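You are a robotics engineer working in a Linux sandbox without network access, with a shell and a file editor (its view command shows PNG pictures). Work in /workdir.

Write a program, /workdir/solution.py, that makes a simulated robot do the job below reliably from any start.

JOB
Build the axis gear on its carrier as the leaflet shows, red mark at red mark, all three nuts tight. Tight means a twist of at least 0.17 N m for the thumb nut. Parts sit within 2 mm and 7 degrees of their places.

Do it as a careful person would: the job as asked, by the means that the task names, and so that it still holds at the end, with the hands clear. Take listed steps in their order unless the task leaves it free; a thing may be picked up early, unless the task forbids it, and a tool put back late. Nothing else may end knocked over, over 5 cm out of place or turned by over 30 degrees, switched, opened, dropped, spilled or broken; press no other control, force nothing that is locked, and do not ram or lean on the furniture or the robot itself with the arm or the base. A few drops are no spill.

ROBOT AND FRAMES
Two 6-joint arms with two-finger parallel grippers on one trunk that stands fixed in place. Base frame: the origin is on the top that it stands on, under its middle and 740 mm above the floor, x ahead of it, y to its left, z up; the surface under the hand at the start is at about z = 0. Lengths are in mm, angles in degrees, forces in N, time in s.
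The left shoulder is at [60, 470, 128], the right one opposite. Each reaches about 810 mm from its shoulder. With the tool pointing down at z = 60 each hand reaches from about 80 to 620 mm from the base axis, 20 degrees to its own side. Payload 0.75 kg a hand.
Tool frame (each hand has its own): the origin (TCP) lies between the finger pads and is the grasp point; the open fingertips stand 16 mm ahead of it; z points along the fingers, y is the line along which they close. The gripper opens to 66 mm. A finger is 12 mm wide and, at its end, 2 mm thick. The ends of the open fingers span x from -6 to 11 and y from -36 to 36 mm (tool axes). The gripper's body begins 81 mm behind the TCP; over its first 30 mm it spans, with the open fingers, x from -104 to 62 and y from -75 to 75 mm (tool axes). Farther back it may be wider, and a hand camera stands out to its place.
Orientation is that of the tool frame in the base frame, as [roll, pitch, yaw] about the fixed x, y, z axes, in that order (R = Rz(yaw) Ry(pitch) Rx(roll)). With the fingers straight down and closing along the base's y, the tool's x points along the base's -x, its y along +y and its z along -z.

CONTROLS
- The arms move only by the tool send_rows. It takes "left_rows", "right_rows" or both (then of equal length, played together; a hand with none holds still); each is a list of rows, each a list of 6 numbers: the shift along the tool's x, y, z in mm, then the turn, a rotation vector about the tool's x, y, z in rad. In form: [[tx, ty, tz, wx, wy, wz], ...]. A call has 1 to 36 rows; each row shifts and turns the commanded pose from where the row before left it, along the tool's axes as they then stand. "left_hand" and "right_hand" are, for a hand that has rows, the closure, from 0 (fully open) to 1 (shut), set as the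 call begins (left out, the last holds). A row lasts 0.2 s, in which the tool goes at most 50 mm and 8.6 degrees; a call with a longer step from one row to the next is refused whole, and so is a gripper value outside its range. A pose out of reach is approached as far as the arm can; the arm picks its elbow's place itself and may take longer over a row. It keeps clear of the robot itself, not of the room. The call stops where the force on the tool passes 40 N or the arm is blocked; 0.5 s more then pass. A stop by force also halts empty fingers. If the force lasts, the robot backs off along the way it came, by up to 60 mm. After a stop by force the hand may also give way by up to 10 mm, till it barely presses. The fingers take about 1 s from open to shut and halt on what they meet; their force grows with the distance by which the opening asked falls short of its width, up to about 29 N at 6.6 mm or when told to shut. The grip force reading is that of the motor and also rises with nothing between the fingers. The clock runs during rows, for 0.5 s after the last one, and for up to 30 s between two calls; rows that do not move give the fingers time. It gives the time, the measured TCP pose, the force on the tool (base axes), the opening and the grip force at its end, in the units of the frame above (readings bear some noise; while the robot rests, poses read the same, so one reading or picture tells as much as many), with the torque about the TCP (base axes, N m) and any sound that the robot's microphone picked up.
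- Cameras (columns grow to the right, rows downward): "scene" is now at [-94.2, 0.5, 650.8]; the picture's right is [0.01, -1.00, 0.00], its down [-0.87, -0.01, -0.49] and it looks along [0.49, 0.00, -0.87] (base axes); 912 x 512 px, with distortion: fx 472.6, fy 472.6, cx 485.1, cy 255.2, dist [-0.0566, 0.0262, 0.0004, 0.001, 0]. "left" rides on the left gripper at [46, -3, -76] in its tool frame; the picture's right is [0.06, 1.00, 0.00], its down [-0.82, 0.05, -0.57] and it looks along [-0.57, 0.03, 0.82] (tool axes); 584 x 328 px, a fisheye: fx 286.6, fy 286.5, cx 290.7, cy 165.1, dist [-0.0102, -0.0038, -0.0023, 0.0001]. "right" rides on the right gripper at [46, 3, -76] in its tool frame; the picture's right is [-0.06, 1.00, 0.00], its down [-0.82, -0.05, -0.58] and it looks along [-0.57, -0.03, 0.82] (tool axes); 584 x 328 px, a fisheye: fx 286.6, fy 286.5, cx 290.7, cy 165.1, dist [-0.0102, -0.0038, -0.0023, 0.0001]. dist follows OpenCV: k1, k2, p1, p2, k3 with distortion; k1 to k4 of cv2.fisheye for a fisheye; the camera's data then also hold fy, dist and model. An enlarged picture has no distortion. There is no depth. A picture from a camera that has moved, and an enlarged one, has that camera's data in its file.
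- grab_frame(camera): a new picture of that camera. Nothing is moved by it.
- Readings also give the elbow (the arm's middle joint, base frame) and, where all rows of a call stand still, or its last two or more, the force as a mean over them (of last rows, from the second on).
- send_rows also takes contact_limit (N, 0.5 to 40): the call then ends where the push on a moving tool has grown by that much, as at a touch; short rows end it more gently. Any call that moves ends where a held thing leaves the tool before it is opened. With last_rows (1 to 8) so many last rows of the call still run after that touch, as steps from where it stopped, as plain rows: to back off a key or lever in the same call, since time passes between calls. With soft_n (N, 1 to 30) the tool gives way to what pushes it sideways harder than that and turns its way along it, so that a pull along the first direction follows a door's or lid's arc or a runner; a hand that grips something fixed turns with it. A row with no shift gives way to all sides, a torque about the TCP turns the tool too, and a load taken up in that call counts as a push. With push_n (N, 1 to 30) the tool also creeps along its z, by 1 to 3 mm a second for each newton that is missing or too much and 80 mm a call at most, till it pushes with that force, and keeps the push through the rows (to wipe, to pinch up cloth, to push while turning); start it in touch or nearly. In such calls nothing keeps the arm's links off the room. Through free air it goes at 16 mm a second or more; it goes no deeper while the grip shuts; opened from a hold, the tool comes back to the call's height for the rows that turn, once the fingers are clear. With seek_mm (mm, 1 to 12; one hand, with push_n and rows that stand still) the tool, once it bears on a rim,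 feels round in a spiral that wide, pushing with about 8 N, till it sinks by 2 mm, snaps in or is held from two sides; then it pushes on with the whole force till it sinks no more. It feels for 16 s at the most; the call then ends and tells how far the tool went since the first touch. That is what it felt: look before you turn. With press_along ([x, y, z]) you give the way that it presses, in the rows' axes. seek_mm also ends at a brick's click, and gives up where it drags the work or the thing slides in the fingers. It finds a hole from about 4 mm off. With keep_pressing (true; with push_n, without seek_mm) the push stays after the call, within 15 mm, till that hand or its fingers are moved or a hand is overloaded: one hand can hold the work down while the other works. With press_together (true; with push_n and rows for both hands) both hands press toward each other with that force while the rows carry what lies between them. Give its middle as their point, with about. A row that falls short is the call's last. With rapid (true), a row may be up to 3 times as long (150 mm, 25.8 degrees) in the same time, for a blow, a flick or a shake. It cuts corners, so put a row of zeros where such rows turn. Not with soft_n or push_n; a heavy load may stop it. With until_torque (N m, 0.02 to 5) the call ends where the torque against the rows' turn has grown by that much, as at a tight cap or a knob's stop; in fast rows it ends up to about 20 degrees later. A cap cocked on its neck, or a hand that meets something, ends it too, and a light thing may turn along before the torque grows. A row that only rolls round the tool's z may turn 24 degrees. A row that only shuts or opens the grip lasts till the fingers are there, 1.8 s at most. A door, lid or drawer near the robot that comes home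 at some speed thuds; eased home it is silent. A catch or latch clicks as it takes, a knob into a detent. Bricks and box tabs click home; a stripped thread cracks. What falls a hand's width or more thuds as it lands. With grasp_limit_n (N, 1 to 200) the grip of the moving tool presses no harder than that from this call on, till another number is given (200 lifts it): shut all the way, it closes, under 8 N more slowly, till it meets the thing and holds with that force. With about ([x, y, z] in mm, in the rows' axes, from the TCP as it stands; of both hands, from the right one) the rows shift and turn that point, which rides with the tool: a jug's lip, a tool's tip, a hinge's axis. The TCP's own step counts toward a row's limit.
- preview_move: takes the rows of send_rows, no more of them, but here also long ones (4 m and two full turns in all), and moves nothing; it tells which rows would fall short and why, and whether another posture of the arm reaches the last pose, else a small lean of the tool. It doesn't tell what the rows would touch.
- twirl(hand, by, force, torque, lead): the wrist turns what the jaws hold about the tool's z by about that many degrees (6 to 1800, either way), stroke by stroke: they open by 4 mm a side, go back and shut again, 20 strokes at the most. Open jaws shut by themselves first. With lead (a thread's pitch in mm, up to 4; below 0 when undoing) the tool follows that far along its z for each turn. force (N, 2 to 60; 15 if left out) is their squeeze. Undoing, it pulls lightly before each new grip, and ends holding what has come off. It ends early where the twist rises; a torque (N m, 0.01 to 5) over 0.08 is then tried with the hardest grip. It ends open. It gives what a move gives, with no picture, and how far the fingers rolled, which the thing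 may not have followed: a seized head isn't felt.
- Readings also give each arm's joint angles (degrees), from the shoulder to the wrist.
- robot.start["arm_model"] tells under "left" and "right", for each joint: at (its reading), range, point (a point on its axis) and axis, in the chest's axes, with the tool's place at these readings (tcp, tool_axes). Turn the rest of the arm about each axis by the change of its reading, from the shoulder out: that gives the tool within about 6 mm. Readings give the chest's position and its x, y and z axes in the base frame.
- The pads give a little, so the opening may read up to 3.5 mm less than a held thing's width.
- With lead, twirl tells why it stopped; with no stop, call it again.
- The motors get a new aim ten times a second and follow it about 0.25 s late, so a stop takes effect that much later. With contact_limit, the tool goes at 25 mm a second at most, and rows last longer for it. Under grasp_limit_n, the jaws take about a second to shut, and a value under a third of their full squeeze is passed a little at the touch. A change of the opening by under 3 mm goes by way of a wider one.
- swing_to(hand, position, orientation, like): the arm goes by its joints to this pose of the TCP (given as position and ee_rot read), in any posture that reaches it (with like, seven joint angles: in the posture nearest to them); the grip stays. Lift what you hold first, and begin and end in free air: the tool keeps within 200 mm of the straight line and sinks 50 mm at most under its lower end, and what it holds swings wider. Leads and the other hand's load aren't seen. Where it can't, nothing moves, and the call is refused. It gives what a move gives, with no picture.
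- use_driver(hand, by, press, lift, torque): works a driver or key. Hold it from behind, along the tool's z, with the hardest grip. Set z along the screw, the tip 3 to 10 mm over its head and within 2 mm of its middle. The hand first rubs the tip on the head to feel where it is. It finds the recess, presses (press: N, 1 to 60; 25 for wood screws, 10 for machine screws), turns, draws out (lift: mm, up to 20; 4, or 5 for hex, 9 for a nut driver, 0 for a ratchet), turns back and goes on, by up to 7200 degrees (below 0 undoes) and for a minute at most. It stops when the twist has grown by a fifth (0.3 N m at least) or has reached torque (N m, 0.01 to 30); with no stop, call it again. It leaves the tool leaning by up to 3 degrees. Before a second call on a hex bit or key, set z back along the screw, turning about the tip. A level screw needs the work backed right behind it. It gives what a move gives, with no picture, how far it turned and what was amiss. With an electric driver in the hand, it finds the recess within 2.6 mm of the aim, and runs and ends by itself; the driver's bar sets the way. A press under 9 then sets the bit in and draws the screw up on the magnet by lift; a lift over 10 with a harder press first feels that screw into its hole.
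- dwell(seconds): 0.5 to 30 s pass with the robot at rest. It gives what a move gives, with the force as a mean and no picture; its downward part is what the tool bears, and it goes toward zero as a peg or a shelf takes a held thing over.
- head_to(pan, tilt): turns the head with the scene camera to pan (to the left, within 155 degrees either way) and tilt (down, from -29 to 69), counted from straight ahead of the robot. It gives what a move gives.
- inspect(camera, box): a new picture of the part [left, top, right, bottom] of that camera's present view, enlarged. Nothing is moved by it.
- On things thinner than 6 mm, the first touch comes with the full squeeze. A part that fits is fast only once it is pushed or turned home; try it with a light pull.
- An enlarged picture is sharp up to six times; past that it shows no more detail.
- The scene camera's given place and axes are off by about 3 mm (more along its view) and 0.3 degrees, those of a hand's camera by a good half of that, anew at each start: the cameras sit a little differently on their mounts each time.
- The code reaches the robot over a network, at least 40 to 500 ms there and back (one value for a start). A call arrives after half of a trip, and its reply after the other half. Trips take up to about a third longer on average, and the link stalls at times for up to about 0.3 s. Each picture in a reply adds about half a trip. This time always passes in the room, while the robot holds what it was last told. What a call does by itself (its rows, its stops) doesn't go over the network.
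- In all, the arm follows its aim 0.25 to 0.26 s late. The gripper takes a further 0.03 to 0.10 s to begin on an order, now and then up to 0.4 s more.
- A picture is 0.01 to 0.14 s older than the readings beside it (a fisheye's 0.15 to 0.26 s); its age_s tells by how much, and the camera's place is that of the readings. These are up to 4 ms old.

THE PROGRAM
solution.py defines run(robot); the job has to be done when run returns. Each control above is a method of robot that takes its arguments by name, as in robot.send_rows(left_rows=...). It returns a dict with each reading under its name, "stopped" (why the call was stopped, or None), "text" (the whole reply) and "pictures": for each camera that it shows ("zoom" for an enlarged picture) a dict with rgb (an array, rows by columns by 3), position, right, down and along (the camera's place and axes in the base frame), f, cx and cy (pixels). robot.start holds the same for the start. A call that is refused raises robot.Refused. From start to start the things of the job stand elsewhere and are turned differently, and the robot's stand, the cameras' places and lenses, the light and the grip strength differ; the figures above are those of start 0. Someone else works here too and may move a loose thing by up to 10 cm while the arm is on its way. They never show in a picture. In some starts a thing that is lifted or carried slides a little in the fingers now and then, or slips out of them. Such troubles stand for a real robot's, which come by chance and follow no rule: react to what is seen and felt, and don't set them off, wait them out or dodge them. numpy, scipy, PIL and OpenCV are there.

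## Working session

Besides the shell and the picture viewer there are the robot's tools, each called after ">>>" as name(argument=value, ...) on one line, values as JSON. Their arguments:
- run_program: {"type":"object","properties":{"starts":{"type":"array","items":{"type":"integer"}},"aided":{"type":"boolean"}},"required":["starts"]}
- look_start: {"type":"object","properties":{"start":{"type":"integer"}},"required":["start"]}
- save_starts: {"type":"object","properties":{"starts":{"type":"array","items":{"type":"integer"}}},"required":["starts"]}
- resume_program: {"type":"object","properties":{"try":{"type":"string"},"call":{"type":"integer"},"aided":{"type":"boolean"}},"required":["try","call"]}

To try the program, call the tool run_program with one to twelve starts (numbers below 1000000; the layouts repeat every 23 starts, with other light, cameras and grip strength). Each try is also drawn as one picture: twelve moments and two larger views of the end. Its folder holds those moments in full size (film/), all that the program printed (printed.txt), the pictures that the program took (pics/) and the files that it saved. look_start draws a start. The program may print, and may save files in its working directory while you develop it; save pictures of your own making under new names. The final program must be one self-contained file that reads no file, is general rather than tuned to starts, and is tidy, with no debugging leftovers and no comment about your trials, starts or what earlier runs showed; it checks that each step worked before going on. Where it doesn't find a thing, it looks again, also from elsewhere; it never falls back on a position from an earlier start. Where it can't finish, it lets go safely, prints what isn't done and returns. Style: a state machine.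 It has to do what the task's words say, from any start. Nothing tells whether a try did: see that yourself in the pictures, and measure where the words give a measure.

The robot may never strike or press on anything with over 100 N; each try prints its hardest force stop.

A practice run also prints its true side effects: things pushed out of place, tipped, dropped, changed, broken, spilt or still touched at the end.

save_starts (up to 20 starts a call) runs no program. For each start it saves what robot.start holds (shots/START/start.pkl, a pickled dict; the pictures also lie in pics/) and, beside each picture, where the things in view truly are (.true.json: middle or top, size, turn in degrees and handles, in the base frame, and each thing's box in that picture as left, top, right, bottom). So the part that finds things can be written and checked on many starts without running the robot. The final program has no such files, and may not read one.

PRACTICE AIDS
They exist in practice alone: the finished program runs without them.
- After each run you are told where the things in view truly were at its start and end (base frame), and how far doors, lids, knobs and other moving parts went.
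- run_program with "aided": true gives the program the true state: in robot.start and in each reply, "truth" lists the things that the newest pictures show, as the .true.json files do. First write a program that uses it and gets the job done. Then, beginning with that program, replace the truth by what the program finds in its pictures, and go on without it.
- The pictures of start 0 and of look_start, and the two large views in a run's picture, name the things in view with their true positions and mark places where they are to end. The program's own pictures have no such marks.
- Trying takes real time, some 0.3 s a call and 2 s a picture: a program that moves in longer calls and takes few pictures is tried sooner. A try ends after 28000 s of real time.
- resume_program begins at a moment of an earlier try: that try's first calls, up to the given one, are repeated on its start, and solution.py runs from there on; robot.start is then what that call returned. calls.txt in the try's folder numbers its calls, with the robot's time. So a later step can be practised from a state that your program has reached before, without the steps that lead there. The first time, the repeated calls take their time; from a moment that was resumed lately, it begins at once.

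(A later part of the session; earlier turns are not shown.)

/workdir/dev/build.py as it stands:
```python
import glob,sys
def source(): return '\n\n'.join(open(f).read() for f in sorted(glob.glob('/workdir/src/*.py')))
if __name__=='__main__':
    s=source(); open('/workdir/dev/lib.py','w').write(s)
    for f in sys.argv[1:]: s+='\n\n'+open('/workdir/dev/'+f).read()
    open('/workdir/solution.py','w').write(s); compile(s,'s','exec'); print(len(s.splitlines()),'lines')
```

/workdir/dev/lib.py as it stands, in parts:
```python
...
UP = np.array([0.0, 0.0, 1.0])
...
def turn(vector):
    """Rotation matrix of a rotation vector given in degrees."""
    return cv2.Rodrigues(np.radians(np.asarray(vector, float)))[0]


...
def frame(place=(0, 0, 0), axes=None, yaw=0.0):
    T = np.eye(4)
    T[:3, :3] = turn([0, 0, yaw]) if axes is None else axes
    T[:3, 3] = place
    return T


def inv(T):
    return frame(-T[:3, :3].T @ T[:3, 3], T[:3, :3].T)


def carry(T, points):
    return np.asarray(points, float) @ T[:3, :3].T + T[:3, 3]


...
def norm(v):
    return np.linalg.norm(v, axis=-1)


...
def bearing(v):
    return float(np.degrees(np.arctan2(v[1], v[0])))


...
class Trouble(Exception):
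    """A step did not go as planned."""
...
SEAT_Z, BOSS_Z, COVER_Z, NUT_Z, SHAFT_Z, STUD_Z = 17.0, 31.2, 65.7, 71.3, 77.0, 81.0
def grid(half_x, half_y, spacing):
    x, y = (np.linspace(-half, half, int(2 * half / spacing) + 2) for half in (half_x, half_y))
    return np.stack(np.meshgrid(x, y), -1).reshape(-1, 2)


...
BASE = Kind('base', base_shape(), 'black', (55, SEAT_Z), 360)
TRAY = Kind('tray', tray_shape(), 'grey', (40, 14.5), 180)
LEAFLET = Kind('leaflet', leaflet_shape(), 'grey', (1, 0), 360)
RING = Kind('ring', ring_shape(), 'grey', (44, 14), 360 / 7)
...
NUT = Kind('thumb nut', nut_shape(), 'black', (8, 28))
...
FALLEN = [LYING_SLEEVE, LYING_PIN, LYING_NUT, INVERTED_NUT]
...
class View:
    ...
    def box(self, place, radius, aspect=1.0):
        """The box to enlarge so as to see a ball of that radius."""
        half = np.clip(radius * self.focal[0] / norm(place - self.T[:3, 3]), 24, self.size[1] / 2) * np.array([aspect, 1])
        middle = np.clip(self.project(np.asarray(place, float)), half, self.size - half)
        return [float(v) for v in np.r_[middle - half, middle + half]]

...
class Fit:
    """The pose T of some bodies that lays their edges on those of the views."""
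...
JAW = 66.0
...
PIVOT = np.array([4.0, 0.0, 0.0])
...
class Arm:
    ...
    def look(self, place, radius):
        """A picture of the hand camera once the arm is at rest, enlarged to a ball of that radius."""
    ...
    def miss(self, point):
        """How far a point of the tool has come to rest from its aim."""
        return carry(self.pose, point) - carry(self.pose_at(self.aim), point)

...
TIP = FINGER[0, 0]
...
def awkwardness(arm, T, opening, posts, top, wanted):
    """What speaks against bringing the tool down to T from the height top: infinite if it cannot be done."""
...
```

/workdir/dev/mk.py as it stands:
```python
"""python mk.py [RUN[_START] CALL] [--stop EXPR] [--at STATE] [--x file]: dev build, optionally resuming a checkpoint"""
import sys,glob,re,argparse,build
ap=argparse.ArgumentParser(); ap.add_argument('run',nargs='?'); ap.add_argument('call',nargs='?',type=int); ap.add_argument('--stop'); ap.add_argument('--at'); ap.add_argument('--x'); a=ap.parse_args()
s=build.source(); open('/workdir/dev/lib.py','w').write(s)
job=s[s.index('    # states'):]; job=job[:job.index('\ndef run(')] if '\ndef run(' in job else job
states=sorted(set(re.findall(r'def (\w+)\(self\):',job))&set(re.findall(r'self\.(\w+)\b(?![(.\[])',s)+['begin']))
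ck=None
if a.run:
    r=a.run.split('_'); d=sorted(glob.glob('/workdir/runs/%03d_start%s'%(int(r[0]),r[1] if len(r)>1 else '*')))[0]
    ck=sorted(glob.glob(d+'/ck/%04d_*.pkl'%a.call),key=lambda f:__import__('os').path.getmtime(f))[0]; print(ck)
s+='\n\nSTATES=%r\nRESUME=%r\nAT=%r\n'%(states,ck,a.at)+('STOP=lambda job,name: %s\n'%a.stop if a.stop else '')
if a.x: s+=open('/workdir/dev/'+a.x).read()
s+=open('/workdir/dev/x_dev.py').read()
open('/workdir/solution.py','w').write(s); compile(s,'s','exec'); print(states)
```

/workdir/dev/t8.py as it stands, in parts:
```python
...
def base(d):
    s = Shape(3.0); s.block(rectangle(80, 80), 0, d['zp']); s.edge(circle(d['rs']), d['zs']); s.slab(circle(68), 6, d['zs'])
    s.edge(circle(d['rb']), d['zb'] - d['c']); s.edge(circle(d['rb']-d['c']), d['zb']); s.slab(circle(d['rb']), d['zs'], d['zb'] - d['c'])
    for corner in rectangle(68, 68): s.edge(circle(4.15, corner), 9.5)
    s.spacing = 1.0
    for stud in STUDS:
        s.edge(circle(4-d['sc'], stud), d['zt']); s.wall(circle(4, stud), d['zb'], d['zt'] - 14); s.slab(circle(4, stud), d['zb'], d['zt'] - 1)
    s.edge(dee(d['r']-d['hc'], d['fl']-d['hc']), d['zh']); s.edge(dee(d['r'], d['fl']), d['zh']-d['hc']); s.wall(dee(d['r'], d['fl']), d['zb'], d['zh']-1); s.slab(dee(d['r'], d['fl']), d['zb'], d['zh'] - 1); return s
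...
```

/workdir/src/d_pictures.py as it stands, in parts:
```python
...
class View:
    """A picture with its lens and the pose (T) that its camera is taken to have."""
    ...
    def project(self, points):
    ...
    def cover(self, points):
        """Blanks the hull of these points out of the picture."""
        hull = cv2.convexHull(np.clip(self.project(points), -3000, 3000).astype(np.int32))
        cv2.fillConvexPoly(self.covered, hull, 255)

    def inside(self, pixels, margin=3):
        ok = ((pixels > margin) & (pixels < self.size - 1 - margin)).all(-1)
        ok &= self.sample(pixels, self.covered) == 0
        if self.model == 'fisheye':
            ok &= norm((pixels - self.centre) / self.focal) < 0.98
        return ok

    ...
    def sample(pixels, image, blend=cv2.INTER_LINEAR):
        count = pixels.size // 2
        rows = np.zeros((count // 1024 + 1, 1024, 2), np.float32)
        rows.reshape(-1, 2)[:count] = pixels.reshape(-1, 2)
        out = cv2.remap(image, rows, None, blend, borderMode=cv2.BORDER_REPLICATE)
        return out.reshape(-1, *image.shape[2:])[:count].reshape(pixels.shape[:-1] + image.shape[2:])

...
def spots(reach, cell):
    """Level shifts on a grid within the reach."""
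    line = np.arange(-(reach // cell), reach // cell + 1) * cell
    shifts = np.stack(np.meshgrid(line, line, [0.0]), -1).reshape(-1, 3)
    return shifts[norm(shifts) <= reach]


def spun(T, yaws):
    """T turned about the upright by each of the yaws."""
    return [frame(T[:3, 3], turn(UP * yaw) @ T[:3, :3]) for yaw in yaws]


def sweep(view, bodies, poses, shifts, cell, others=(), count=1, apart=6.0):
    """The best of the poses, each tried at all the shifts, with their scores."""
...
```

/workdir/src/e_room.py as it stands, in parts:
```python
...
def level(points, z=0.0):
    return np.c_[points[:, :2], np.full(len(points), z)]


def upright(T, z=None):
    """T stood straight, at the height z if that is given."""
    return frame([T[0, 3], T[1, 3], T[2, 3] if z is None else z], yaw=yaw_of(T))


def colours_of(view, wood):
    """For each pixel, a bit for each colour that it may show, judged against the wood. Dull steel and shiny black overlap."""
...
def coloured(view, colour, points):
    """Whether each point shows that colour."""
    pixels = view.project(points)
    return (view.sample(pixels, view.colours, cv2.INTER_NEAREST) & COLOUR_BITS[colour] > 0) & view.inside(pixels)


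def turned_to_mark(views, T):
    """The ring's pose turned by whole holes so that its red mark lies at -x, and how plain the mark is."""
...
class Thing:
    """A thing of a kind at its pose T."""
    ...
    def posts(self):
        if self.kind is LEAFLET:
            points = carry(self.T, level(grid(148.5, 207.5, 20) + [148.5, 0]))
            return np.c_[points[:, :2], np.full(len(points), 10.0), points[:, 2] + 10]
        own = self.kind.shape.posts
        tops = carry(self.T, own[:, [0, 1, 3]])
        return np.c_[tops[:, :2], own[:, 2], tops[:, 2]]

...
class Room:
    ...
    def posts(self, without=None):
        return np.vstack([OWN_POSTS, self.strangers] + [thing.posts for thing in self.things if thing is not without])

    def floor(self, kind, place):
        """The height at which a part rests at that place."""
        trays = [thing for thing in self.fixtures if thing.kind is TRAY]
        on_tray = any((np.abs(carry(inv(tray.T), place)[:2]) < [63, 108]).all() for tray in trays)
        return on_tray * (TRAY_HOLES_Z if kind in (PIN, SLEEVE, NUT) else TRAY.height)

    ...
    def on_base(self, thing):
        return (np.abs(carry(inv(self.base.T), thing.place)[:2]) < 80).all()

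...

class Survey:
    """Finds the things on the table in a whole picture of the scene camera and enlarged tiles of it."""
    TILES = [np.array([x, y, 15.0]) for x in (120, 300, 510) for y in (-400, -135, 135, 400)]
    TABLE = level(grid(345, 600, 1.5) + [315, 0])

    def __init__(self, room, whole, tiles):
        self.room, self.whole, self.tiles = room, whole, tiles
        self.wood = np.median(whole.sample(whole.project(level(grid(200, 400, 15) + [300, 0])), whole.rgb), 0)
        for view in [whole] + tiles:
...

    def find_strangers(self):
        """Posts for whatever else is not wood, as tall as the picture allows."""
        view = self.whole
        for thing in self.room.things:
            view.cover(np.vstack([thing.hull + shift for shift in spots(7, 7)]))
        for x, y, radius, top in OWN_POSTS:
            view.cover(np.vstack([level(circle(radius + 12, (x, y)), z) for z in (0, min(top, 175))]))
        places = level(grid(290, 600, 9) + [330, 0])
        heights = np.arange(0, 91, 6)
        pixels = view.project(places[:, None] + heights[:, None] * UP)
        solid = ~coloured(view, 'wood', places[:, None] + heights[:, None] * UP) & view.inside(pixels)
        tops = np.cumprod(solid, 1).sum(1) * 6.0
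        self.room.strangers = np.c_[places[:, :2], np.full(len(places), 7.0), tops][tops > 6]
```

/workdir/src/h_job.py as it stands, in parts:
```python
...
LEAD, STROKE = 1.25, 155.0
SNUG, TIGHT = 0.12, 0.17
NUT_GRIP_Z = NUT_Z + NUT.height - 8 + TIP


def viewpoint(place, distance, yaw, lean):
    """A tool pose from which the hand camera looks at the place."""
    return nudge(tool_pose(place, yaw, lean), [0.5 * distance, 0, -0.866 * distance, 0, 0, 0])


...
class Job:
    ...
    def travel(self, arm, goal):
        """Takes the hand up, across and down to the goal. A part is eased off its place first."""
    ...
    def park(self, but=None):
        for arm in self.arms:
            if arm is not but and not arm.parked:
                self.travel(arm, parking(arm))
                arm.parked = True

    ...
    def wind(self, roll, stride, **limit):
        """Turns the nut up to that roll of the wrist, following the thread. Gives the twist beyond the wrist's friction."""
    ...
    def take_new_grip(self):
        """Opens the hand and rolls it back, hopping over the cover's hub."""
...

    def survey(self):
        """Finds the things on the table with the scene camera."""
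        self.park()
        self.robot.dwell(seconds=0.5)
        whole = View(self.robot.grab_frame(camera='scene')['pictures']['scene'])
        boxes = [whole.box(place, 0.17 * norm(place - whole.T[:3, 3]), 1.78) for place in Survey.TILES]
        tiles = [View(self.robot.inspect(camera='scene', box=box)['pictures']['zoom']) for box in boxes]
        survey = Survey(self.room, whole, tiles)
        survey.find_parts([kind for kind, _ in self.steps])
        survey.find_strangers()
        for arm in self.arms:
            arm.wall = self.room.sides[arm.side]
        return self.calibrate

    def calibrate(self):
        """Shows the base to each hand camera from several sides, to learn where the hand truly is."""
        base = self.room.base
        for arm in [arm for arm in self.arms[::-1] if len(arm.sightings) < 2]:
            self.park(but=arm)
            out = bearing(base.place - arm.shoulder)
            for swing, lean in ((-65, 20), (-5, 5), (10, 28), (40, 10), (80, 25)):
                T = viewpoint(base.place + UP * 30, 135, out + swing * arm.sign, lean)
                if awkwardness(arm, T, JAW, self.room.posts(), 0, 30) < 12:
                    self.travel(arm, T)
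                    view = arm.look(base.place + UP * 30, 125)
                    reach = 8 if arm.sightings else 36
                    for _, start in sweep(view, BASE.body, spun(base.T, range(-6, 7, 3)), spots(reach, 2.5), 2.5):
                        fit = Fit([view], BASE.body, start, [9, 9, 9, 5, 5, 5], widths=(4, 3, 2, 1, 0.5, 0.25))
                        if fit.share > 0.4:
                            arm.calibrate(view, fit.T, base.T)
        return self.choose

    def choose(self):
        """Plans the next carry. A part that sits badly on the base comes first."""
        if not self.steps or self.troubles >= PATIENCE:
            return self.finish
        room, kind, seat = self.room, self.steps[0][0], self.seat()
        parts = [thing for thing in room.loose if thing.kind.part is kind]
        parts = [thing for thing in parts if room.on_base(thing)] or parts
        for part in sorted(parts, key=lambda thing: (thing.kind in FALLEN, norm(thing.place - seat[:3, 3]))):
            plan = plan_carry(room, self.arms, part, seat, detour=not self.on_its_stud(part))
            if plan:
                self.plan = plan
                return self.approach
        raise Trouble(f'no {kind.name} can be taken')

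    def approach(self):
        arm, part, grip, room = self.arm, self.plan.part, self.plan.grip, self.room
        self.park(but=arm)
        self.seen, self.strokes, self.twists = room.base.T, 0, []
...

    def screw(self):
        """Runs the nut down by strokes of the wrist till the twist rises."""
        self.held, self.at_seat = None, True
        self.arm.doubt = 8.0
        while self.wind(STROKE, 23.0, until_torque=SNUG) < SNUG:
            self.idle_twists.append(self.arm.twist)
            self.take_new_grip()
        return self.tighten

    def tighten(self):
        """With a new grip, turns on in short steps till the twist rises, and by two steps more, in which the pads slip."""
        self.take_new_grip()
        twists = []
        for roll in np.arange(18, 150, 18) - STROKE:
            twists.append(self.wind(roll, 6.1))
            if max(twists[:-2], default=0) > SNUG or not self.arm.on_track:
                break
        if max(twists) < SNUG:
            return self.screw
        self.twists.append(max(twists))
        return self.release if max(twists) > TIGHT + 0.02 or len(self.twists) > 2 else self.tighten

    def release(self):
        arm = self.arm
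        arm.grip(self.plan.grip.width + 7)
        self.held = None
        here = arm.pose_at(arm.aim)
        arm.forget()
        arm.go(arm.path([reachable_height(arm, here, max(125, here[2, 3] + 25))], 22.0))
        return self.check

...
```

```bash
cd /workdir; cp -r src dev/src_019; python - <<'EOF'
import re
p='/workdir/src/h_job.py'; s=open(p).read()
old=s[s.index('    def screw(self):'):s.index('    def release(self):')]
new='''    def screw(self):
        """Runs the nut down by strokes of the wrist, the last ones in steps, till the twist rises."""
        arm = self.arm
        self.held, self.at_seat, arm.doubt = None, True, 8.0
        while True:
            if self.thread > 2:
                twist = self.wind(STROKE, 23.0, until_torque=SNUG)
            else:
                twist = self.wind(min(STROKE, arm.roll + 45), 23.0)
            if twist >= SNUG or norm(arm.miss(PIVOT)[:2]) > 7:
                return self.tighten
            self.idle_twists.append(arm.twist)
            if arm.roll > STROKE - 10:
                self.take_new_grip()

    def tighten(self):
        """With a new grip, turns on in short steps till the twist rises, and by one step more, in which the pads slip."""
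        self.take_new_grip()
        twists = []
        for roll in np.arange(20, 150, 20) - STROKE:
            twists.append(self.wind(roll, 7.0))
            if max(twists[:-1], default=0) > SNUG or not self.arm.on_track:
                break
        if max(twists) < SNUG:
            return self.screw
        self.twists.append(max(twists))
        return self.release if max(twists) > TIGHT + 0.02 or len(self.twists) > 2 else self.tighten

'''
s=s.replace(old,new)
old=s[s.index('    def survey(self):'):s.index('    def calibrate(self):')]
new='''    def survey(self):
        """Finds the things on the table with the scene camera."""
        self.park()
        self.robot.dwell(seconds=0.5)
        whole = View(self.robot.grab_frame(camera='scene')['pictures']['scene'])
        boxes = [whole.box(place, 0.17 * norm(place - whole.T[:3, 3]), 1.78) for place in Survey.TILES]
        tiles = [View(self.robot.inspect(camera='scene', box=box)['pictures']['zoom']) for box in boxes]
        survey = Survey(self.room, whole, tiles)
        survey.find_parts([kind for kind, _ in self.steps])
        survey.find_strangers()
        for arm in self.arms:
            arm.wall = self.room.sides[arm.side]
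        return self.calibrate

'''
s=s.replace(old,new)
s=s.replace('''                            arm.calibrate(view, fit.T, base.T)
        return self.choose
''','''                            arm.calibrate(view, fit.T, base.T)
        return self.search

    def search(self):
        """If the next part is not yet found, looks for it with the hand cameras, first near where a part was last seen."""
        room, kind = self.room, self.steps[0][0]
        last = (self.plan.part if self.plan else room.base).place * [1, 1, 0]
        for place in [last, *sorted(LOOKOUTS, key=lambda place: norm(place - last))]:
            if any(part.kind.part is kind and not any(map(part.matches, room.mirages)) for part in room.loose):
                break
            arm = min(self.arms, key=lambda arm: norm(place - arm.shoulder))
            out = bearing(place - arm.shoulder)
            poses = [viewpoint(place, 150, out + swing, lean) for lean in (0, 20, -20) for swing in (0, 60, -60)]
            T = next((T for T in poses if awkwardness(arm, T, JAW, room.posts(), 0, 30) < 8), None)
            if T is not None:
                self.park(but=arm)
                self.travel(arm, T)
                Glance(room, arm.look(place, 115)).find_part(kind)
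        return self.choose
''')
s=s.replace('''NUT_GRIP_Z = NUT_Z + NUT.height - 8 + TIP
''','''NUT_GRIP_Z = NUT_Z + NUT.height - 8 + TIP
LOOKOUTS = level(grid(210, 490, 145) + [310, 0])
''')
open(p,'w').write(s)

p='/workdir/src/e_room.py'; s=open(p).read()
a=s.index('class Survey:')
s=s[:a]+'''class Search:
    """Finds loose parts in some views; each view is searched at its share of the places on the table."""
    TABLE = level(grid(345, 600, 1.5) + [315, 0])

    def __init__(self, room, views):
        self.room, self.views = room, views
        places = self.TABLE[(self.TABLE[:, 1] < room.sides['left']) & (self.TABLE[:, 1] > -room.sides['right'])]
        places = places[norm(places - room.base.place) > 80]
        off_middle = np.array([np.abs(view.project(places + UP * 15) / view.size - 0.5).max(1) for view in views])
        self.shares = [places[(off_middle.min(0) < 0.5) & (off_middle.argmin(0) == k)] for k in range(len(views))]

    def candidates(self, kind):
        """Everything that looks like a part of this kind."""
        found = []
        cell = 3 if kind.radius > 15 else 1.5
        yaws = np.arange(0, kind.period, min(30.0, (200 if kind.radius > 30 else 300) / kind.radius)) if kind.period else [0]
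        for view, places in zip(self.views, self.shares):
            places = places[::1 if cell < 2 else 3]
            places = places[coloured(view, kind.colour, places + kind.face[0])]
            places = places[coloured(view, kind.colour, places[:, None] + kind.face[::2]).mean(1) > 0.55]
            if len(places):
                for score, T in sweep(view, kind.body, spun(frame(), yaws), places, cell, count=8, apart=kind.radius * 1.5):
                    if score > 0.2:
                        found += self.closer(view, kind, upright(T, self.room.floor(kind, T[:3, 3])), yaws)
        return found

    def closer(self, view, kind, T, yaws):
        near = sweep(view, kind.body, spun(T, [0] if kind.radius > 30 else yaws), spots(6 + round(T[2, 3] / 2), 1), 1)
        if not near or near[0][0] < 0.3:
            return []
        views = [other for other in self.views if other.inside(other.project(carry(T, kind.face))).any()]
        fit = Fit(views, kind.body, near[0][1], [3, 3, 0.3, 0.1, 0.1, 8 if kind.period else 0.01], widths=(1.5, 0.7))
        T = upright(fit.T, T[2, 3])
        score = max((score for other in views for score, _ in sweep(other, kind.body, [T], spots(0, 1), 1)), default=0)
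        face = np.max([coloured(other, kind.colour, carry(T, kind.face)) for other in views or [view]], 0)
        if score < 0.45 or face.mean() < 0.5:
            return []
        return [Thing(kind, turned_to_mark(views, T)[0] if kind is RING else T, score)]

    def add_parts(self, wanted):
        """Adds to the loose parts, the plainest first, till there are as many of each sort as are wanted."""
        room = self.room
        kinds = [kind for kind in [*dict.fromkeys(wanted), *FALLEN] if kind.part in wanted]
        found = [thing for kind in kinds for thing in self.candidates(kind)]
        for thing in found:
            thing.score -= 0.05 * (thing.kind in FALLEN) + 0.12 * sum(map(thing.matches, room.mirages))
        for thing in sorted(found, key=lambda thing: -thing.score):
            taken = [other for other in room.loose if other.kind.part is thing.kind.part]
            if len(taken) < wanted.count(thing.kind.part) and thing.score > 0.3 and not any(map(thing.clashes, room.loose)):
                room.loose.append(thing)
        return found


class Glance(Search):
    """A search in one picture of a hand camera."""

    def __init__(self, room, view):
        for thing in room.fixtures:
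            if thing.kind is LEAFLET:
                view.cover(thing.hull)
        super().__init__(room, [view])
        pixels = view.project(self.shares[0])
        rgb = view.sample(pixels, view.rgb)[view.inside(pixels)].astype(float)
        warmth = (rgb[:, 0] - rgb[:, 2]) / (rgb[:, 1] + 4)
        view.colours = colours_of(view, np.median(rgb[warmth >= np.median(warmth)], 0))

    def find_part(self, kind):
        """Adds one more part of that sort, if one is to be seen."""
        self.add_parts([kind] * (1 + sum(thing.kind.part is kind for thing in self.room.loose)))


class Survey(Search):
    """A search of the whole table, in a picture of the scene camera and enlarged tiles of it."""
    TILES = [np.array([x, y, 15.0]) for x in (120, 300, 510) for y in (-400, -135, 135, 400)]

    def __init__(self, room, whole, tiles):
        self.room, self.whole, self.views = room, whole, tiles
        wood = np.median(whole.sample(whole.project(level(grid(200, 400, 15) + [300, 0])), whole.rgb), 0)
        if room.base is None:
            self.find_base()
        for view in [whole] + tiles:
            view.T, view.colours = inv(room.camera_error) @ view.T, colours_of(view, wood)
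        self.find_sides()
        self.find_fixtures()
        super().__init__(room, tiles)
        self.shares = [places[whole.inside(whole.project(places))] for places in self.shares]

    def find_base(self):
        """Finds the base, and by it how far the camera's given pose is off."""
        found = sweep(self.whole, BASE.body, spun(frame([290, 0, 0]), range(-18, 19, 6)), spots(240, 4), 4, count=3, apart=30)
        spread = [5, 5, 4, 0.3, 0.3, 5]
        for _, start in found:
            rough = Fit([self.whole], BASE.body, start, spread, widths=(4, 2, 1))
            fit = Fit(self.views, BASE.body, rough.T, spread, widths=(4, 2, 1, 0.5))
            if fit.share > 0.3:
                self.room.base = Thing(BASE, upright(fit.T, 0))
                self.room.camera_error = fit.T @ inv(self.room.base.T)
                return
        raise Trouble('the base is not to be seen')

    def find_fixtures(self):
        self.room.fixtures = []
        beside = frame(self.room.base.place + [0, -240, 0])
        for score, T in sweep(self.whole, TRAY.body, spun(beside, range(-24, 25, 3)), spots(120, 4), 4):
            fit = Fit(self.views, TRAY.body, T, [5, 5, 0.3, 0.1, 0.1, 5], widths=(4, 2, 1))
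            if fit.share > 0.3:
                self.room.fixtures.append(Thing(TRAY, upright(fit.T, 0), fit.share))
        leaning = frame([520, 0, 2], turn([0, -63, 0]))
        for score, T in sweep(self.whole, LEAFLET.body, spun(leaning, range(-24, 25, 3)), level(grid(110, 280, 7)), 7):
            fit = Fit([self.whole], LEAFLET.body, T, [3, 9, 9, 4, 2, 2], widths=(8, 4, 2))
            self.room.fixtures.append(Thing(LEAFLET, fit.T, score))
            self.whole.cover(self.room.fixtures[-1].hull)

    def find_sides(self):
        """How far the table reaches to either side; a wall may stand there."""
        rows = np.array([[[x, y, 0.0] for y in range(0, 1000, 5)] for x in range(300, 601, 30)])
        for side, sign in (('left', 1), ('right', -1)):
            wood = coloured(self.whole, 'wood', rows * [1, sign, 1])
            stretch = cv2.erode(wood.astype(np.uint8), np.ones((1, 7), np.uint8))
            self.room.sides[side] = np.median((stretch * rows[..., 1]).max(1)) + 15

    def find_parts(self, wanted):
        """Finds the loose parts anew, but for those on the base."""
        self.room.loose = [thing for thing in self.room.loose if self.room.on_base(thing)]
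        return self.add_parts(wanted)

'''+s[s.index('    def find_strangers(self):'):]
open(p,'w').write(s)
EOF
cd dev; python build.py; (time python t20.py 0 1 2 3 4 5 x d2 > /tmp/t20a.txt 2>&1) 2>&1 | grep real & python t20.py 6 7 8 9 10 11 d5 > /tmp/t20b.txt 2>&1; wait; cat /tmp/t20a.txt /tmp/t20b.txt
```

```text
1818 lines
real	3m33.823s
0 26s
   thumb nut 352 -412 s0.79 | thumb nut 310 -446 s0.78 | thumb nut 387 -293 s0.76 n 19 || rest 
1 25s
   thumb nut 473 -157 s0.81 | thumb nut 140 -104 s0.78 | thumb nut 364 -174 s0.63 n 19 || rest 
2 24s
   thumb nut 339 -301 s0.79 | thumb nut 123 -278 s0.78 | thumb nut 275 -331 s0.78 n 19 || rest 
3 26s
   thumb nut 412 -386 s0.81 | thumb nut 253 -409 s0.80 | thumb nut 175 -337 s0.79 n 19 || rest 
4 26s
   thumb nut 134 -248 s0.80 | thumb nut 287 -368 s0.80 | thumb nut 250 -310 s0.79 n 19 || rest 
5 25s
   thumb nut 438 -300 s0.80 | thumb nut 126 -315 s0.79 | thumb nut 281 -302 s0.66 n 19 || rest 
x 37s
   thumb nut 250 -310 s0.80 | thumb nut 120 19 s0.78 | lying pin 385 -423 s0.49 | lying pin 444 -443 s0.43 n 14 || rest lying pin 70 555 0.41
d2 22s
   thumb nut 123 -278 s0.78 | thumb nut 275 -331 s0.77 | inverted thumb nut 390 -146 s0.74 | lying sleeve 357 -349 s0.52 | lying pin 189 239 s0.52 n 19 || rest 
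6 31s
   thumb nut 177 -364 s0.78 | thumb nut 256 -513 s0.78 | thumb nut 162 -323 s0.76 n 19 || rest lying thumb nut 417 577 0.41
7 26s
   thumb nut 139 -190 s0.81 | thumb nut 470 -226 s0.81 | thumb nut 327 -354 s0.80 | pin 81 13 s0.59 | pin 82 -24 s0.55 n 19 || rest 
8 26s
   thumb nut 361 -370 s0.79 | thumb nut 432 -299 s0.79 | thumb nut 279 -301 s0.65 n 19 || rest 
9 24s
   thumb nut 443 -308 s0.81 | thumb nut 132 -323 s0.79 | thumb nut 267 -280 s0.63 n 19 || rest 
10 25s
   thumb nut 475 -225 s0.78 | thumb nut 103 -297 s0.76 | thumb nut 404 -474 s0.76 n 19 || rest black cam 428 586 0.46 lying pin 417 502 0.41 lying thumb nut 412 568 0.40
11 26s
   thumb nut 300 -397 s0.79 | thumb nut 467 -259 s0.78 | thumb nut 199 -337 s0.78 n 19 || rest pin 33 -24 0.46
d5 24s
   thumb nut 439 -300 s0.81 | inverted thumb nut 125 -95 s0.70 | inverted thumb nut 98 -269 s0.70 | lying sleeve 164 147 s0.60 | lying pin 140 -336 s0.51 | lying pin 316 276 s0.45 n 19 || rest 
```

```bash
cd /workdir/dev; (python t22.py 0 1 2 3 4 5 > /tmp/t22a.txt 2>&1 &  python t22.py 6 7 8 9 10 11 > /tmp/t22b.txt 2>&1; wait); cat /tmp/t22a.txt /tmp/t22b.txt | cut -c1-170
```

```text
start 0 base [302.33 -26.09   0.  ]
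  gold cam           [405.08  -0.94   0.  ] right lean   0 cost 17.0 t 0.6+0.1 -> gold cam [ 120.   -174.71    0.  ] rise 23 20
start 1 base [311.04  72.68   0.  ]
  pin                [ 177.74 -259.32    0.  ] right lean -30 cost 12.4 t 0.1+0.0  rise 31 20
  thumb nut          [ 364.25 -174.19    0.  ] right lean -20 cost 9.3 t 1.5+0.0 -> thumb nut [120.   0.   0.] rise 26 20
  thumb nut          [ 473.1  -156.71    0.  ] right lean   0 cost 7.6 t 1.5+0.0 -> thumb nut [120.   0.   0.] rise 26 20
start 2 base [251.34  75.74   0.  ]
  thumb nut          [ 339.13 -300.55    0.  ] right lean   0 cost 7.5 t 3.0+0.0 -> thumb nut [120.   -19.41   0.  ] rise 26 20
  thumb nut          [ 123.14 -277.73    0.  ] right lean   0 cost 7.3 t 2.9+0.0 -> thumb nut [120.   -19.41   0.  ] rise 26 20
start 3 base [308.92  15.29   0.  ]
  black cam          [601.05 223.21   0.  ] left  lean -20 cost 8.5 t 0.6+0.1 -> black cam [157.5  116.47   0.  ] rise 23 20
  thumb nut          [ 175.43 -336.61    0.  ] right lean   0 cost 8.4 t 1.5+0.0 -> thumb nut [120.   0.   0.] rise 26 20
  thumb nut          [ 412.47 -385.86    0.  ] right lean   0 cost 7.6 t 1.4+0.0 -> thumb nut [120.   0.   0.] rise 26 20
start 4 base [254.12  69.33   0.  ]
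  thumb nut          [ 134.32 -248.25    0.  ] right lean   0 cost 7.5 t 2.9+0.0 -> thumb nut [120.   0.   0.] rise 26 20
  thumb nut          [ 250.21 -309.69    0.  ] right lean   0 cost 7.2 t 3.0+0.0 -> thumb nut [120.   0.   0.] rise 26 20
start 5 base [302.99  17.15   0.  ]
  thumb nut          [ 281.25 -301.96    4.  ] right lean   0 cost 8.1 t 1.7+0.0 -> thumb nut [120.   0.   0.] rise 26 20
  thumb nut          [ 438.39 -299.65    0.  ] right lean   0 cost 7.5 t 1.7+0.0 -> thumb nut [120.   0.   0.] rise 26 20
start 6 base [305.71 -82.01   0.  ]
start 7 base [255.99  67.03   0.  ]
  thumb nut          [ 139.19 -189.95    0.  ] right lean   0 cost 7.4 t 2.8+0.0 -> thumb nut [120.   0.   0.] rise 26 20
  thumb nut          [ 470.38 -226.07    0.  ] right lean -10 cost 8.0 t 2.5+0.0 -> thumb nut [120.   0.   0.] rise 26 20
start 8 base [308.93  22.11   0.  ]
  thumb nut          [ 279.4  -300.75    4.  ] right lean   0 cost 8.1 t 1.5+0.0 -> thumb nut [120.   0.   0.] rise 26 20
  thumb nut          [ 431.92 -298.95    0.  ] right lean   0 cost 7.5 t 1.5+0.0 -> thumb nut [120.   0.   0.] rise 26 20
start 9 base [306.26  22.77   0.  ]
  thumb nut          [ 267.35 -280.41    4.  ] right lean   0 cost 8.0 t 1.7+0.0 -> thumb nut [120.   0.   0.] rise 26 20
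  thumb nut          [ 443.4  -307.72    0.  ] right lean   0 cost 7.5 t 1.7+0.0 -> thumb nut [120.   0.   0.] rise 26 20
start 10 base [299.62 -32.95   0.  ]
start 11 base [307.57  25.81   0.  ]
  thumb nut          [ 467.41 -258.83    0.  ] right lean   0 cost 7.9 t 1.6+0.0 -> thumb nut [120.   0.   0.] rise 26 20
  thumb nut          [ 198.92 -337.05    0.  ] right lean   0 cost 7.5 t 1.6+0.0 -> thumb nut [120.   0.   0.] rise 26 20
```

```bash
cd /workdir/dev; python mk.py; free -m
```

```text
['approach', 'begin', 'bring', 'calibrate', 'check', 'choose', 'finish', 'grasp', 'insert', 'let_go', 'recover', 'release', 'screw', 'search', 'set_down', 'survey', 'tighten']
               total        used        free      shared  buff/cache   available
Mem:            3984         373        3418          13         420        3611
Swap:              0           0           0
```

>>> run_program(starts=[115,117,120,122,124,127,128,129])

```text
start 115: the program ran to its end; ended at 917 s after 530 calls; force stops 0; side effects: none; picture: runs/020_start115/film.png
truly, at the start (base frame, mm): pin ring middle [350.0, 157.0, 13.0], turned -92.0 degrees; gold cam middle [409.0, -5.0, 5.0], turned -87.0 degrees; blue disc middle [122.0, 256.0, 5.0], turned -166.0 degrees; black cam middle [471.0, 213.0, 5.0], turned 81.0 degrees; red disc middle [452.0, 343.0, 5.0], turned 131.0 degrees; ring pin middle [191.0, -48.0, 24.0], turned -143.0 degrees; ring pin middle [92.0, -285.0, 24.0], turned -79.0 degrees; ring pin middle [416.0, -45.0, 24.0], turned 2.0 degrees; ring pin middle [412.0, -426.0, 24.0], turned 140.0 degrees; ring pin middle [436.0, 48.0, 24.0], turned -29.0 degrees; ring pin middle [243.0, 87.0, 24.0], turned -102.0 degrees; ring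 pin middle [184.0, -89.0, 24.0], turned -43.0 degrees; roller sleeve middle [378.0, -181.0, 17.0], turned -111.0 degrees; roller sleeve middle [114.0, 67.0, 17.0], turned -53.0 degrees; roller sleeve middle [159.0, -362.0, 17.0], turned 165.0 degrees; carrier cover middle [451.0, -180.0, 11.0], turned -66.0 degrees
truly, at the end (base frame, mm): pin ring middle [305.0, -30.0, 31.0], turned -91.0 degrees; gold cam middle [305.0, -33.0, 37.0], turned -89.0 degrees; blue disc middle [305.0, -33.0, 37.0], turned -150.0 degrees; black cam middle [305.0, -27.0, 47.0], turned -89.0 degrees; red disc middle [305.0, -27.0, 47.0], turned 89.0 degrees; ring pin middle [328.0, 17.0, 42.0], turned -68.0 degrees; ring pin middle [254.0, -18.0, 42.0], turned -94.0 degrees; ring pin middle [305.0, -82.0, 42.0], turned 19.0 degrees; ring pin middle [264.0, -62.0, 42.0], turned 168.0 degrees; ring pin middle [345.0, -63.0, 42.0], turned -43.0 degrees; ring pin middle [356.0, -19.0, 42.0], turned -127.0 degrees; ring pin middle [283.0, 17.0, 42.0], turned -1.0 degrees; roller sleeve middle [333.0, -30.0, 49.0], turned -107.0 degrees; roller sleeve middle [291.0, -5.0, 49.0], turned -70.0 degrees; roller sleeve middle [291.0, -54.0, 49.0], turned 177.0 degrees; carrier cover middle [312.0, -30.0, 77.0], turned -90.0 degrees
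trouble: the thumb nut is not between the fingers
trouble: the thumb nut sits badly
calls 530 real 1219 s left 0

start 117: the program ran to its end; ended at 920 s after 539 calls; force stops 0; side effects: none; picture: runs/020_start117/film.png
truly, at the start (base frame, mm): pin ring middle [87.0, 228.0, 13.0], turned 170.0 degrees; gold cam middle [110.0, 51.0, 5.0], turned 14.0 degrees; blue disc middle [305.0, 315.0, 5.0], turned -2.0 degrees; black cam middle [433.0, 73.0, 5.0], turned 160.0 degrees; red disc middle [493.0, 378.0, 5.0], turned 168.0 degrees; ring pin middle [375.0, 154.0, 24.0], turned 82.0 degrees; ring pin middle [100.0, -167.0, 24.0], turned 174.0 degrees; ring pin middle [192.0, -314.0, 24.0], turned -56.0 degrees; ring pin middle [343.0, 165.0, 24.0], turned -100.0 degrees; ring pin middle [327.0, -178.0, 24.0], turned -2.0 degrees; ring pin middle [329.0, -230.0, 24.0], turned 108.0 degrees; ring pin middle [70.0, 3.0, 24.0], turned -176.0 degrees; roller sleeve middle [397.0, -3.0, 17.0], turned 141.0 degrees; roller sleeve middle [339.0, -64.0, 17.0], turned 71.0 degrees; roller sleeve middle [365.0, -256.0, 17.0], turned 157.0 degrees; carrier cover middle [409.0, -103.0, 11.0], turned 12.0 degrees
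truly, at the end (base frame, mm): pin ring middle [255.0, 70.0, 31.0], turned -90.0 degrees; gold cam middle [255.0, 67.0, 37.0], turned -93.0 degrees; blue disc middle [255.0, 67.0, 37.0], turned -90.0 degrees; black cam middle [255.0, 73.0, 47.0], turned -89.0 degrees; red disc middle [255.0, 74.0, 47.0], turned 90.0 degrees; ring pin middle [295.0, 37.0, 42.0], turned 63.0 degrees; ring pin middle [232.0, 117.0, 42.0], turned -160.0 degrees; ring pin middle [214.0, 38.0, 42.0], turned -57.0 degrees; ring pin middle [255.0, 18.0, 42.0], turned -147.0 degrees; ring pin middle [277.0, 117.0, 42.0], turned 27.0 degrees; ring pin middle [204.0, 81.0, 42.0], turned 154.0 degrees; ring pin middle [305.0, 82.0, 42.0], turned -180.0 degrees; roller sleeve middle [283.0, 70.0, 49.0], turned 169.0 degrees; roller sleeve middle [241.0, 94.0, 49.0], turned 55.0 degrees; roller sleeve middle [241.0, 46.0, 49.0], turned -155.0 degrees; carrier cover middle [251.0, 77.0, 77.0], turned 30.0 degrees
trouble: the gold cam is not where it was
calls 539 real 1245 s left 0

start 120: the program ran to its end; ended at 442 s after 259 calls; force stops 0; side effects: none; picture: runs/020_start120/film.png
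truly, at the start (base frame, mm): pin ring middle [205.0, 231.0, 13.0], turned 103.0 degrees; gold cam middle [189.0, 103.0, 5.0], turned -79.0 degrees; blue disc middle [355.0, 193.0, 5.0], turned -86.0 degrees; black cam middle [103.0, 349.0, 5.0], turned -21.0 degrees; red disc middle [458.0, 350.0, 5.0], turned 10.0 degrees; ring pin middle [454.0, 44.0, 24.0], turned 148.0 degrees; ring pin middle [397.0, -214.0, 24.0], turned -36.0 degrees; ring pin middle [435.0, -73.0, 24.0], turned 147.0 degrees; ring pin middle [445.0, -354.0, 24.0], turned -37.0 degrees; ring pin middle [147.0, -148.0, 24.0], turned 174.0 degrees; ring pin middle [122.0, 36.0, 24.0], turned 48.0 degrees; ring pin middle [144.0, -219.0, 24.0], turned -111.0 degrees; roller sleeve middle [399.0, -354.0, 17.0], turned 61.0 degrees; roller sleeve middle [441.0, -179.0, 17.0], turned -93.0 degrees; roller sleeve middle [153.0, -33.0, 17.0], turned 31.0 degrees; carrier cover middle [552.0, -284.0, 11.0], turned -97.0 degrees
truly, at the end (base frame, mm): pin ring middle [305.0, 19.0, 31.0], turned -90.0 degrees; gold cam middle [305.0, 17.0, 37.0], turned -90.0 degrees; blue disc middle [305.0, 17.0, 37.0], turned -150.0 degrees; black cam middle [134.0, 390.0, 5.0], turned -23.0 degrees; red disc middle [458.0, 350.0, 5.0], turned 10.0 degrees; ring pin middle [454.0, 44.0, 24.0], turned 148.0 degrees; ring pin middle [397.0, -214.0, 24.0], turned -36.0 degrees; ring pin middle [435.0, -73.0, 24.0], turned 147.0 degrees; ring pin middle [445.0, -354.0, 24.0], turned -37.0 degrees; ring pin middle [147.0, -148.0, 24.0], turned 174.0 degrees; ring pin middle [122.0, 36.0, 24.0], turned 48.0 degrees; ring pin middle [144.0, -219.0, 24.0], turned -111.0 degrees; roller sleeve middle [399.0,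 -354.0, 17.0], turned 61.0 degrees; roller sleeve middle [441.0, -179.0, 17.0], turned -93.0 degrees; roller sleeve middle [153.0, -33.0, 17.0], turned 31.0 degrees; carrier cover middle [552.0, -284.0, 11.0], turned -97.0 degrees
trouble: the black cam is not where it was
trouble: no black cam can be taken
trouble: no black cam can be taken
trouble: no black cam can be taken
trouble: no black cam can be taken
trouble: no black cam can be taken
trouble: no black cam can be taken
trouble: no black cam can be taken
trouble: no black cam can be taken
trouble: no black cam can be taken
calls 259 real 860 s left 16

start 122: the program ran to its end; ended at 887 s after 606 calls; force stops 0; side effects: none; picture: runs/020_start122/film.png
truly, at the start (base frame, mm): pin ring middle [156.0, 244.0, 13.0], turned 94.0 degrees; gold cam middle [418.0, 450.0, 5.0], turned -25.0 degrees; blue disc middle [213.0, 485.0, 5.0], turned 172.0 degrees; black cam middle [290.0, 240.0, 5.0], turned -22.0 degrees; red disc middle [376.0, 336.0, 5.0], turned -177.0 degrees; ring pin middle [376.0, -62.0, 24.0], turned 36.0 degrees; ring pin middle [80.0, 16.0, 24.0], turned -171.0 degrees; ring pin middle [133.0, -40.0, 24.0], turned -67.0 degrees; ring pin middle [91.0, -276.0, 24.0], turned 17.0 degrees; ring pin middle [363.0, 44.0, 24.0], turned 173.0 degrees; ring pin middle [375.0, -14.0, 24.0], turned 144.0 degrees; ring pin middle [82.0, -21.0, 24.0], turned 107.0 degrees; roller sleeve middle [143.0, -80.0, 17.0], turned -9.0 degrees; roller sleeve middle [464.0, -265.0, 17.0], turned -121.0 degrees; roller sleeve middle [136.0, 38.0, 17.0], turned -164.0 degrees; carrier cover middle [391.0, -144.0, 11.0], turned -100.0 degrees
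truly, at the end (base frame, mm): pin ring middle [255.0, 70.0, 31.0], turned -90.0 degrees; blue disc middle [255.0, 67.0, 37.0], turned 28.0 degrees; black cam middle [255.0, 73.0, 47.0], turned -89.0 degrees; red disc middle [255.0, 73.0, 47.0], turned 149.0 degrees; ring pin middle [306.0, 82.0, 42.0], turned -4.0 degrees; ring pin middle [232.0, 117.0, 42.0], turned 110.0 degrees; ring pin middle [278.0, 117.0, 42.0], turned -49.0 degrees; ring pin middle [204.0, 82.0, 42.0], turned -131.0 degrees; ring pin middle [255.0, 18.0, 42.0], turned 147.0 degrees; ring pin middle [296.0, 38.0, 42.0], turned 145.0 degrees; ring pin middle [69.0, -52.0, 6.0], turned 158.0 degrees; roller sleeve middle [241.0, 94.0, 49.0], turned -39.0 degrees; roller sleeve middle [241.0, 46.0, 49.0], turned -108.0 degrees; roller sleeve middle [283.0, 70.0, 49.0], turned -133.0 degrees; carrier cover middle [391.0, -144.0, 11.0], turned -100.0 degrees; thumb nut middle [139.0, -187.0, 14.0], turned -137.0 degrees
trouble: the left arm was stopped: stopped in row 9 (left hand): the held thing left the tool; the commanded pose is now the measured one
trouble: the left arm was stopped: stopped in row 12 (left hand): the held thing left the tool; the commanded pose is now the measured one
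trouble: the left arm was stopped: stopped in row 11 (left hand): the held thing left the tool; the commanded pose is now the measured one
trouble: no pin can be taken
trouble: no pin can be taken
trouble: no pin can be taken
trouble: no pin can be taken
trouble: no pin can be taken
trouble: no pin can be taken
trouble: no pin can be taken
trouble: no pin can be taken
trouble: no pin can be taken
trouble: no pin can be taken
calls 606 real 1397 s left 5

start 124: the program ran to its end; ended at 887 s after 548 calls; force stops 0; side effects: none; picture: runs/020_start124/film.png
truly, at the start (base frame, mm): pin ring middle [128.0, 159.0, 13.0], turned 93.0 degrees; gold cam middle [341.0, 150.0, 5.0], turned -77.0 degrees; blue disc middle [292.0, 309.0, 5.0], turned -110.0 degrees; black cam middle [441.0, 145.0, 5.0], turned -119.0 degrees; red disc middle [473.0, 387.0, 5.0], turned 35.0 degrees; ring pin middle [123.0, -26.0, 24.0], turned -156.0 degrees; ring pin middle [265.0, -363.0, 24.0], turned 5.0 degrees; ring pin middle [181.0, 10.0, 24.0], turned 106.0 degrees; ring pin middle [446.0, -270.0, 24.0], turned 169.0 degrees; ring pin middle [423.0, -202.0, 24.0], turned -164.0 degrees; ring pin middle [174.0, 47.0, 24.0], turned 176.0 degrees; ring pin middle [108.0, -72.0, 24.0], turned 175.0 degrees; roller sleeve middle [138.0, -84.0, 17.0], turned -11.0 degrees; roller sleeve middle [379.0, -225.0, 17.0], turned 178.0 degrees; roller sleeve middle [423.0, -36.0, 17.0], turned 59.0 degrees; carrier cover middle [450.0, -115.0, 11.0], turned -106.0 degrees
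truly, at the end (base frame, mm): pin ring middle [305.0, 20.0, 31.0], turned -90.0 degrees; gold cam middle [305.0, 17.0, 37.0], turned -92.0 degrees; blue disc middle [305.0, 17.0, 37.0], turned 150.0 degrees; black cam middle [305.0, 23.0, 47.0], turned -92.0 degrees; red disc middle [305.0, 23.0, 47.0], turned -33.0 degrees; ring pin middle [356.0, 31.0, 42.0], turned -80.0 degrees; ring pin middle [264.0, -13.0, 42.0], turned 10.0 degrees; ring pin middle [305.0, -32.0, 42.0], turned 107.0 degrees; ring pin middle [254.0, 31.0, 42.0], turned -162.0 degrees; ring pin middle [282.0, 67.0, 42.0], turned -103.0 degrees; ring pin middle [346.0, -13.0, 42.0], turned 163.0 degrees; ring pin middle [328.0, 67.0, 42.0], turned 176.0 degrees; roller sleeve middle [291.0, 45.0, 49.0], turned -88.0 degrees; roller sleeve middle [291.0, -4.0, 49.0], turned -169.0 degrees; roller sleeve middle [333.0, 20.0, 49.0], turned 60.0 degrees; carrier cover middle [312.0, 20.0, 77.0], turned -90.0 degrees
calls 548 real 1187 s left 0

start 127: the program ran to its end; ended at 870 s after 518 calls; force stops 0; side effects: none; picture: runs/020_start127/film.png
truly, at the start (base frame, mm): pin ring middle [315.0, 103.0, 13.0], turned -95.0 degrees; gold cam middle [65.0, 168.0, 5.0], turned 57.0 degrees; blue disc middle [165.0, 297.0, 5.0], turned -51.0 degrees; black cam middle [182.0, 138.0, 5.0], turned 25.0 degrees; red disc middle [530.0, 294.0, 5.0], turned -140.0 degrees; ring pin middle [375.0, -194.0, 24.0], turned -78.0 degrees; ring pin middle [400.0, -251.0, 24.0], turned 142.0 degrees; ring pin middle [137.0, -9.0, 24.0], turned -32.0 degrees; ring pin middle [183.0, -46.0, 24.0], turned -5.0 degrees; ring pin middle [494.0, -248.0, 24.0], turned 135.0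 degrees; ring pin middle [472.0, -355.0, 24.0], turned -63.0 degrees; ring pin middle [469.0, -203.0, 24.0], turned 70.0 degrees; roller sleeve middle [497.0, -14.0, 17.0], turned 97.0 degrees; roller sleeve middle [148.0, -83.0, 17.0], turned -6.0 degrees; roller sleeve middle [145.0, -216.0, 17.0], turned 156.0 degrees; carrier cover middle [484.0, -137.0, 11.0], turned 5.0 degrees
truly, at the end (base frame, mm): pin ring middle [305.0, -80.0, 31.0], turned -89.0 degrees; gold cam middle [305.0, -83.0, 37.0], turned -88.0 degrees; blue disc middle [305.0, -83.0, 37.0], turned -29.0 degrees; black cam middle [305.0, -77.0, 47.0], turned -92.0 degrees; red disc middle [305.0, -77.0, 47.0], turned -148.0 degrees; ring pin middle [305.0, -133.0, 42.0], turned -48.0 degrees; ring pin middle [346.0, -113.0, 42.0], turned 157.0 degrees; ring pin middle [282.0, -33.0, 42.0], turned -27.0 degrees; ring pin middle [328.0, -33.0, 42.0], turned -19.0 degrees; ring pin middle [255.0, -69.0, 42.0], turned 117.0 degrees; ring pin middle [265.0, -113.0, 42.0], turned -32.0 degrees; ring pin middle [356.0, -68.0, 42.0], turned 74.0 degrees; roller sleeve middle [333.0, -80.0, 49.0], turned 70.0 degrees; roller sleeve middle [291.0, -56.0, 49.0], turned -5.0 degrees; roller sleeve middle [291.0, -104.0, 49.0], turned 140.0 degrees; carrier cover middle [312.0, -80.0, 77.0], turned -90.0 degrees
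calls 518 real 1237 s left 0

start 128: the program ran to its end; ended at 1160 s after 574 calls; force stops 0; side effects: none; picture: runs/020_start128/film.png
truly, at the start (base frame, mm): pin ring middle [185.0, 121.0, 13.0], turned 97.0 degrees; gold cam middle [333.0, -173.0, 5.0], turned -78.0 degrees; blue disc middle [152.0, 291.0, 5.0], turned -46.0 degrees; black cam middle [489.0, 27.0, 5.0], turned 110.0 degrees; red disc middle [402.0, 254.0, 5.0], turned 158.0 degrees; ring pin middle [183.0, -163.0, 24.0], turned 85.0 degrees; ring pin middle [192.0, 20.0, 24.0], turned 93.0 degrees; ring pin middle [459.0, -285.0, 24.0], turned 68.0 degrees; ring pin middle [428.0, -169.0, 24.0], turned -153.0 degrees; ring pin middle [462.0, -115.0, 24.0], turned 0.0 degrees; ring pin middle [471.0, -368.0, 24.0], turned -2.0 degrees; ring pin middle [472.0, -509.0, 24.0], turned 68.0 degrees; roller sleeve middle [356.0, 84.0, 17.0], turned -11.0 degrees; roller sleeve middle [517.0, -377.0, 17.0], turned -94.0 degrees; roller sleeve middle [424.0, -366.0, 17.0], turned 52.0 degrees; carrier cover middle [128.0, -94.0, 11.0], turned 67.0 degrees
truly, at the end (base frame, mm): pin ring middle [305.0, -80.0, 31.0], turned -90.0 degrees; gold cam middle [305.0, -83.0, 37.0], turned -89.0 degrees; blue disc middle [305.0, -83.0, 37.0], turned 92.0 degrees; black cam middle [305.0, -77.0, 47.0], turned -88.0 degrees; red disc middle [305.0, -77.0, 47.0], turned 151.0 degrees; ring pin middle [305.0, -132.0, 42.0], turned 86.0 degrees; ring pin middle [328.0, -33.0, 42.0], turned 72.0 degrees; ring pin middle [282.0, -33.0, 42.0], turned 110.0 degrees; ring pin middle [346.0, -112.0, 42.0], turned -135.0 degrees; ring pin middle [355.0, -68.0, 42.0],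 turned 13.0 degrees; ring pin middle [254.0, -68.0, 42.0], turned 46.0 degrees; ring pin middle [264.0, -112.0, 42.0], turned 113.0 degrees; roller sleeve middle [333.0, -80.0, 49.0], turned 124.0 degrees; roller sleeve middle [291.0, -104.0, 49.0], turned -43.0 degrees; roller sleeve middle [291.0, -56.0, 49.0], turned 112.0 degrees; carrier cover middle [301.0, -74.0, 77.0], turned 30.0 degrees
trouble: the ring sits badly
trouble: the blue disc is not where it was
calls 574 real 1439 s left 0

start 129: the program ran to its end; ended at 934 s after 501 calls; force stops 0; side effects: none; picture: runs/020_start129/film.png
truly, at the start (base frame, mm): pin ring middle [167.0, 82.0, 13.0], turned -138.0 degrees; gold cam middle [452.0, -10.0, 5.0], turned 36.0 degrees; blue disc middle [164.0, 307.0, 5.0], turned 76.0 degrees; black cam middle [425.0, -66.0, 5.0], turned 2.0 degrees; red disc middle [410.0, 194.0, 5.0], turned -166.0 degrees; ring pin middle [418.0, -123.0, 24.0], turned 172.0 degrees; ring pin middle [205.0, -60.0, 24.0], turned -91.0 degrees; ring pin middle [202.0, -183.0, 24.0], turned -59.0 degrees; ring pin middle [385.0, -212.0, 24.0], turned -78.0 degrees; ring pin middle [427.0, -206.0, 24.0], turned 154.0 degrees; ring pin middle [452.0, -350.0, 24.0], turned 176.0 degrees; ring pin middle [234.0, -175.0, 24.0], turned 40.0 degrees; roller sleeve middle [209.0, -510.0, 17.0], turned -104.0 degrees; roller sleeve middle [145.0, -163.0, 17.0], turned 123.0 degrees; roller sleeve middle [130.0, -105.0, 17.0], turned 102.0 degrees; carrier cover middle [114.0, -314.0, 11.0], turned 167.0 degrees
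truly, at the end (base frame, mm): pin ring middle [305.0, -80.0, 31.0], turned -90.0 degrees; gold cam middle [305.0, -83.0, 37.0], turned -89.0 degrees; blue disc middle [305.0, -82.0, 37.0], turned 90.0 degrees; black cam middle [305.0, -77.0, 47.0], turned -89.0 degrees; red disc middle [305.0, -77.0, 47.0], turned -150.0 degrees; ring pin middle [346.0, -112.0, 42.0], turned 170.0 degrees; ring pin middle [327.0, -33.0, 42.0], turned -108.0 degrees; ring pin middle [282.0, -33.0, 42.0], turned -46.0 degrees; ring pin middle [356.0, -68.0, 42.0], turned -63.0 degrees; ring pin middle [254.0, -68.0, 42.0], turned -176.0 degrees; ring pin middle [264.0, -112.0, 42.0], turned -152.0 degrees; ring pin middle [305.0, -132.0, 42.0], turned 56.0 degrees; roller sleeve middle [291.0, -104.0, 49.0], turned -29.0 degrees; roller sleeve middle [291.0, -56.0, 49.0], turned 124.0 degrees; roller sleeve middle [333.0, -80.0, 49.0], turned 74.0 degrees; carrier cover middle [301.0, -85.0, 77.0], turned 150.0 degrees
trouble: the red disc is not where it was
calls 501 real 1212 s left 0
```

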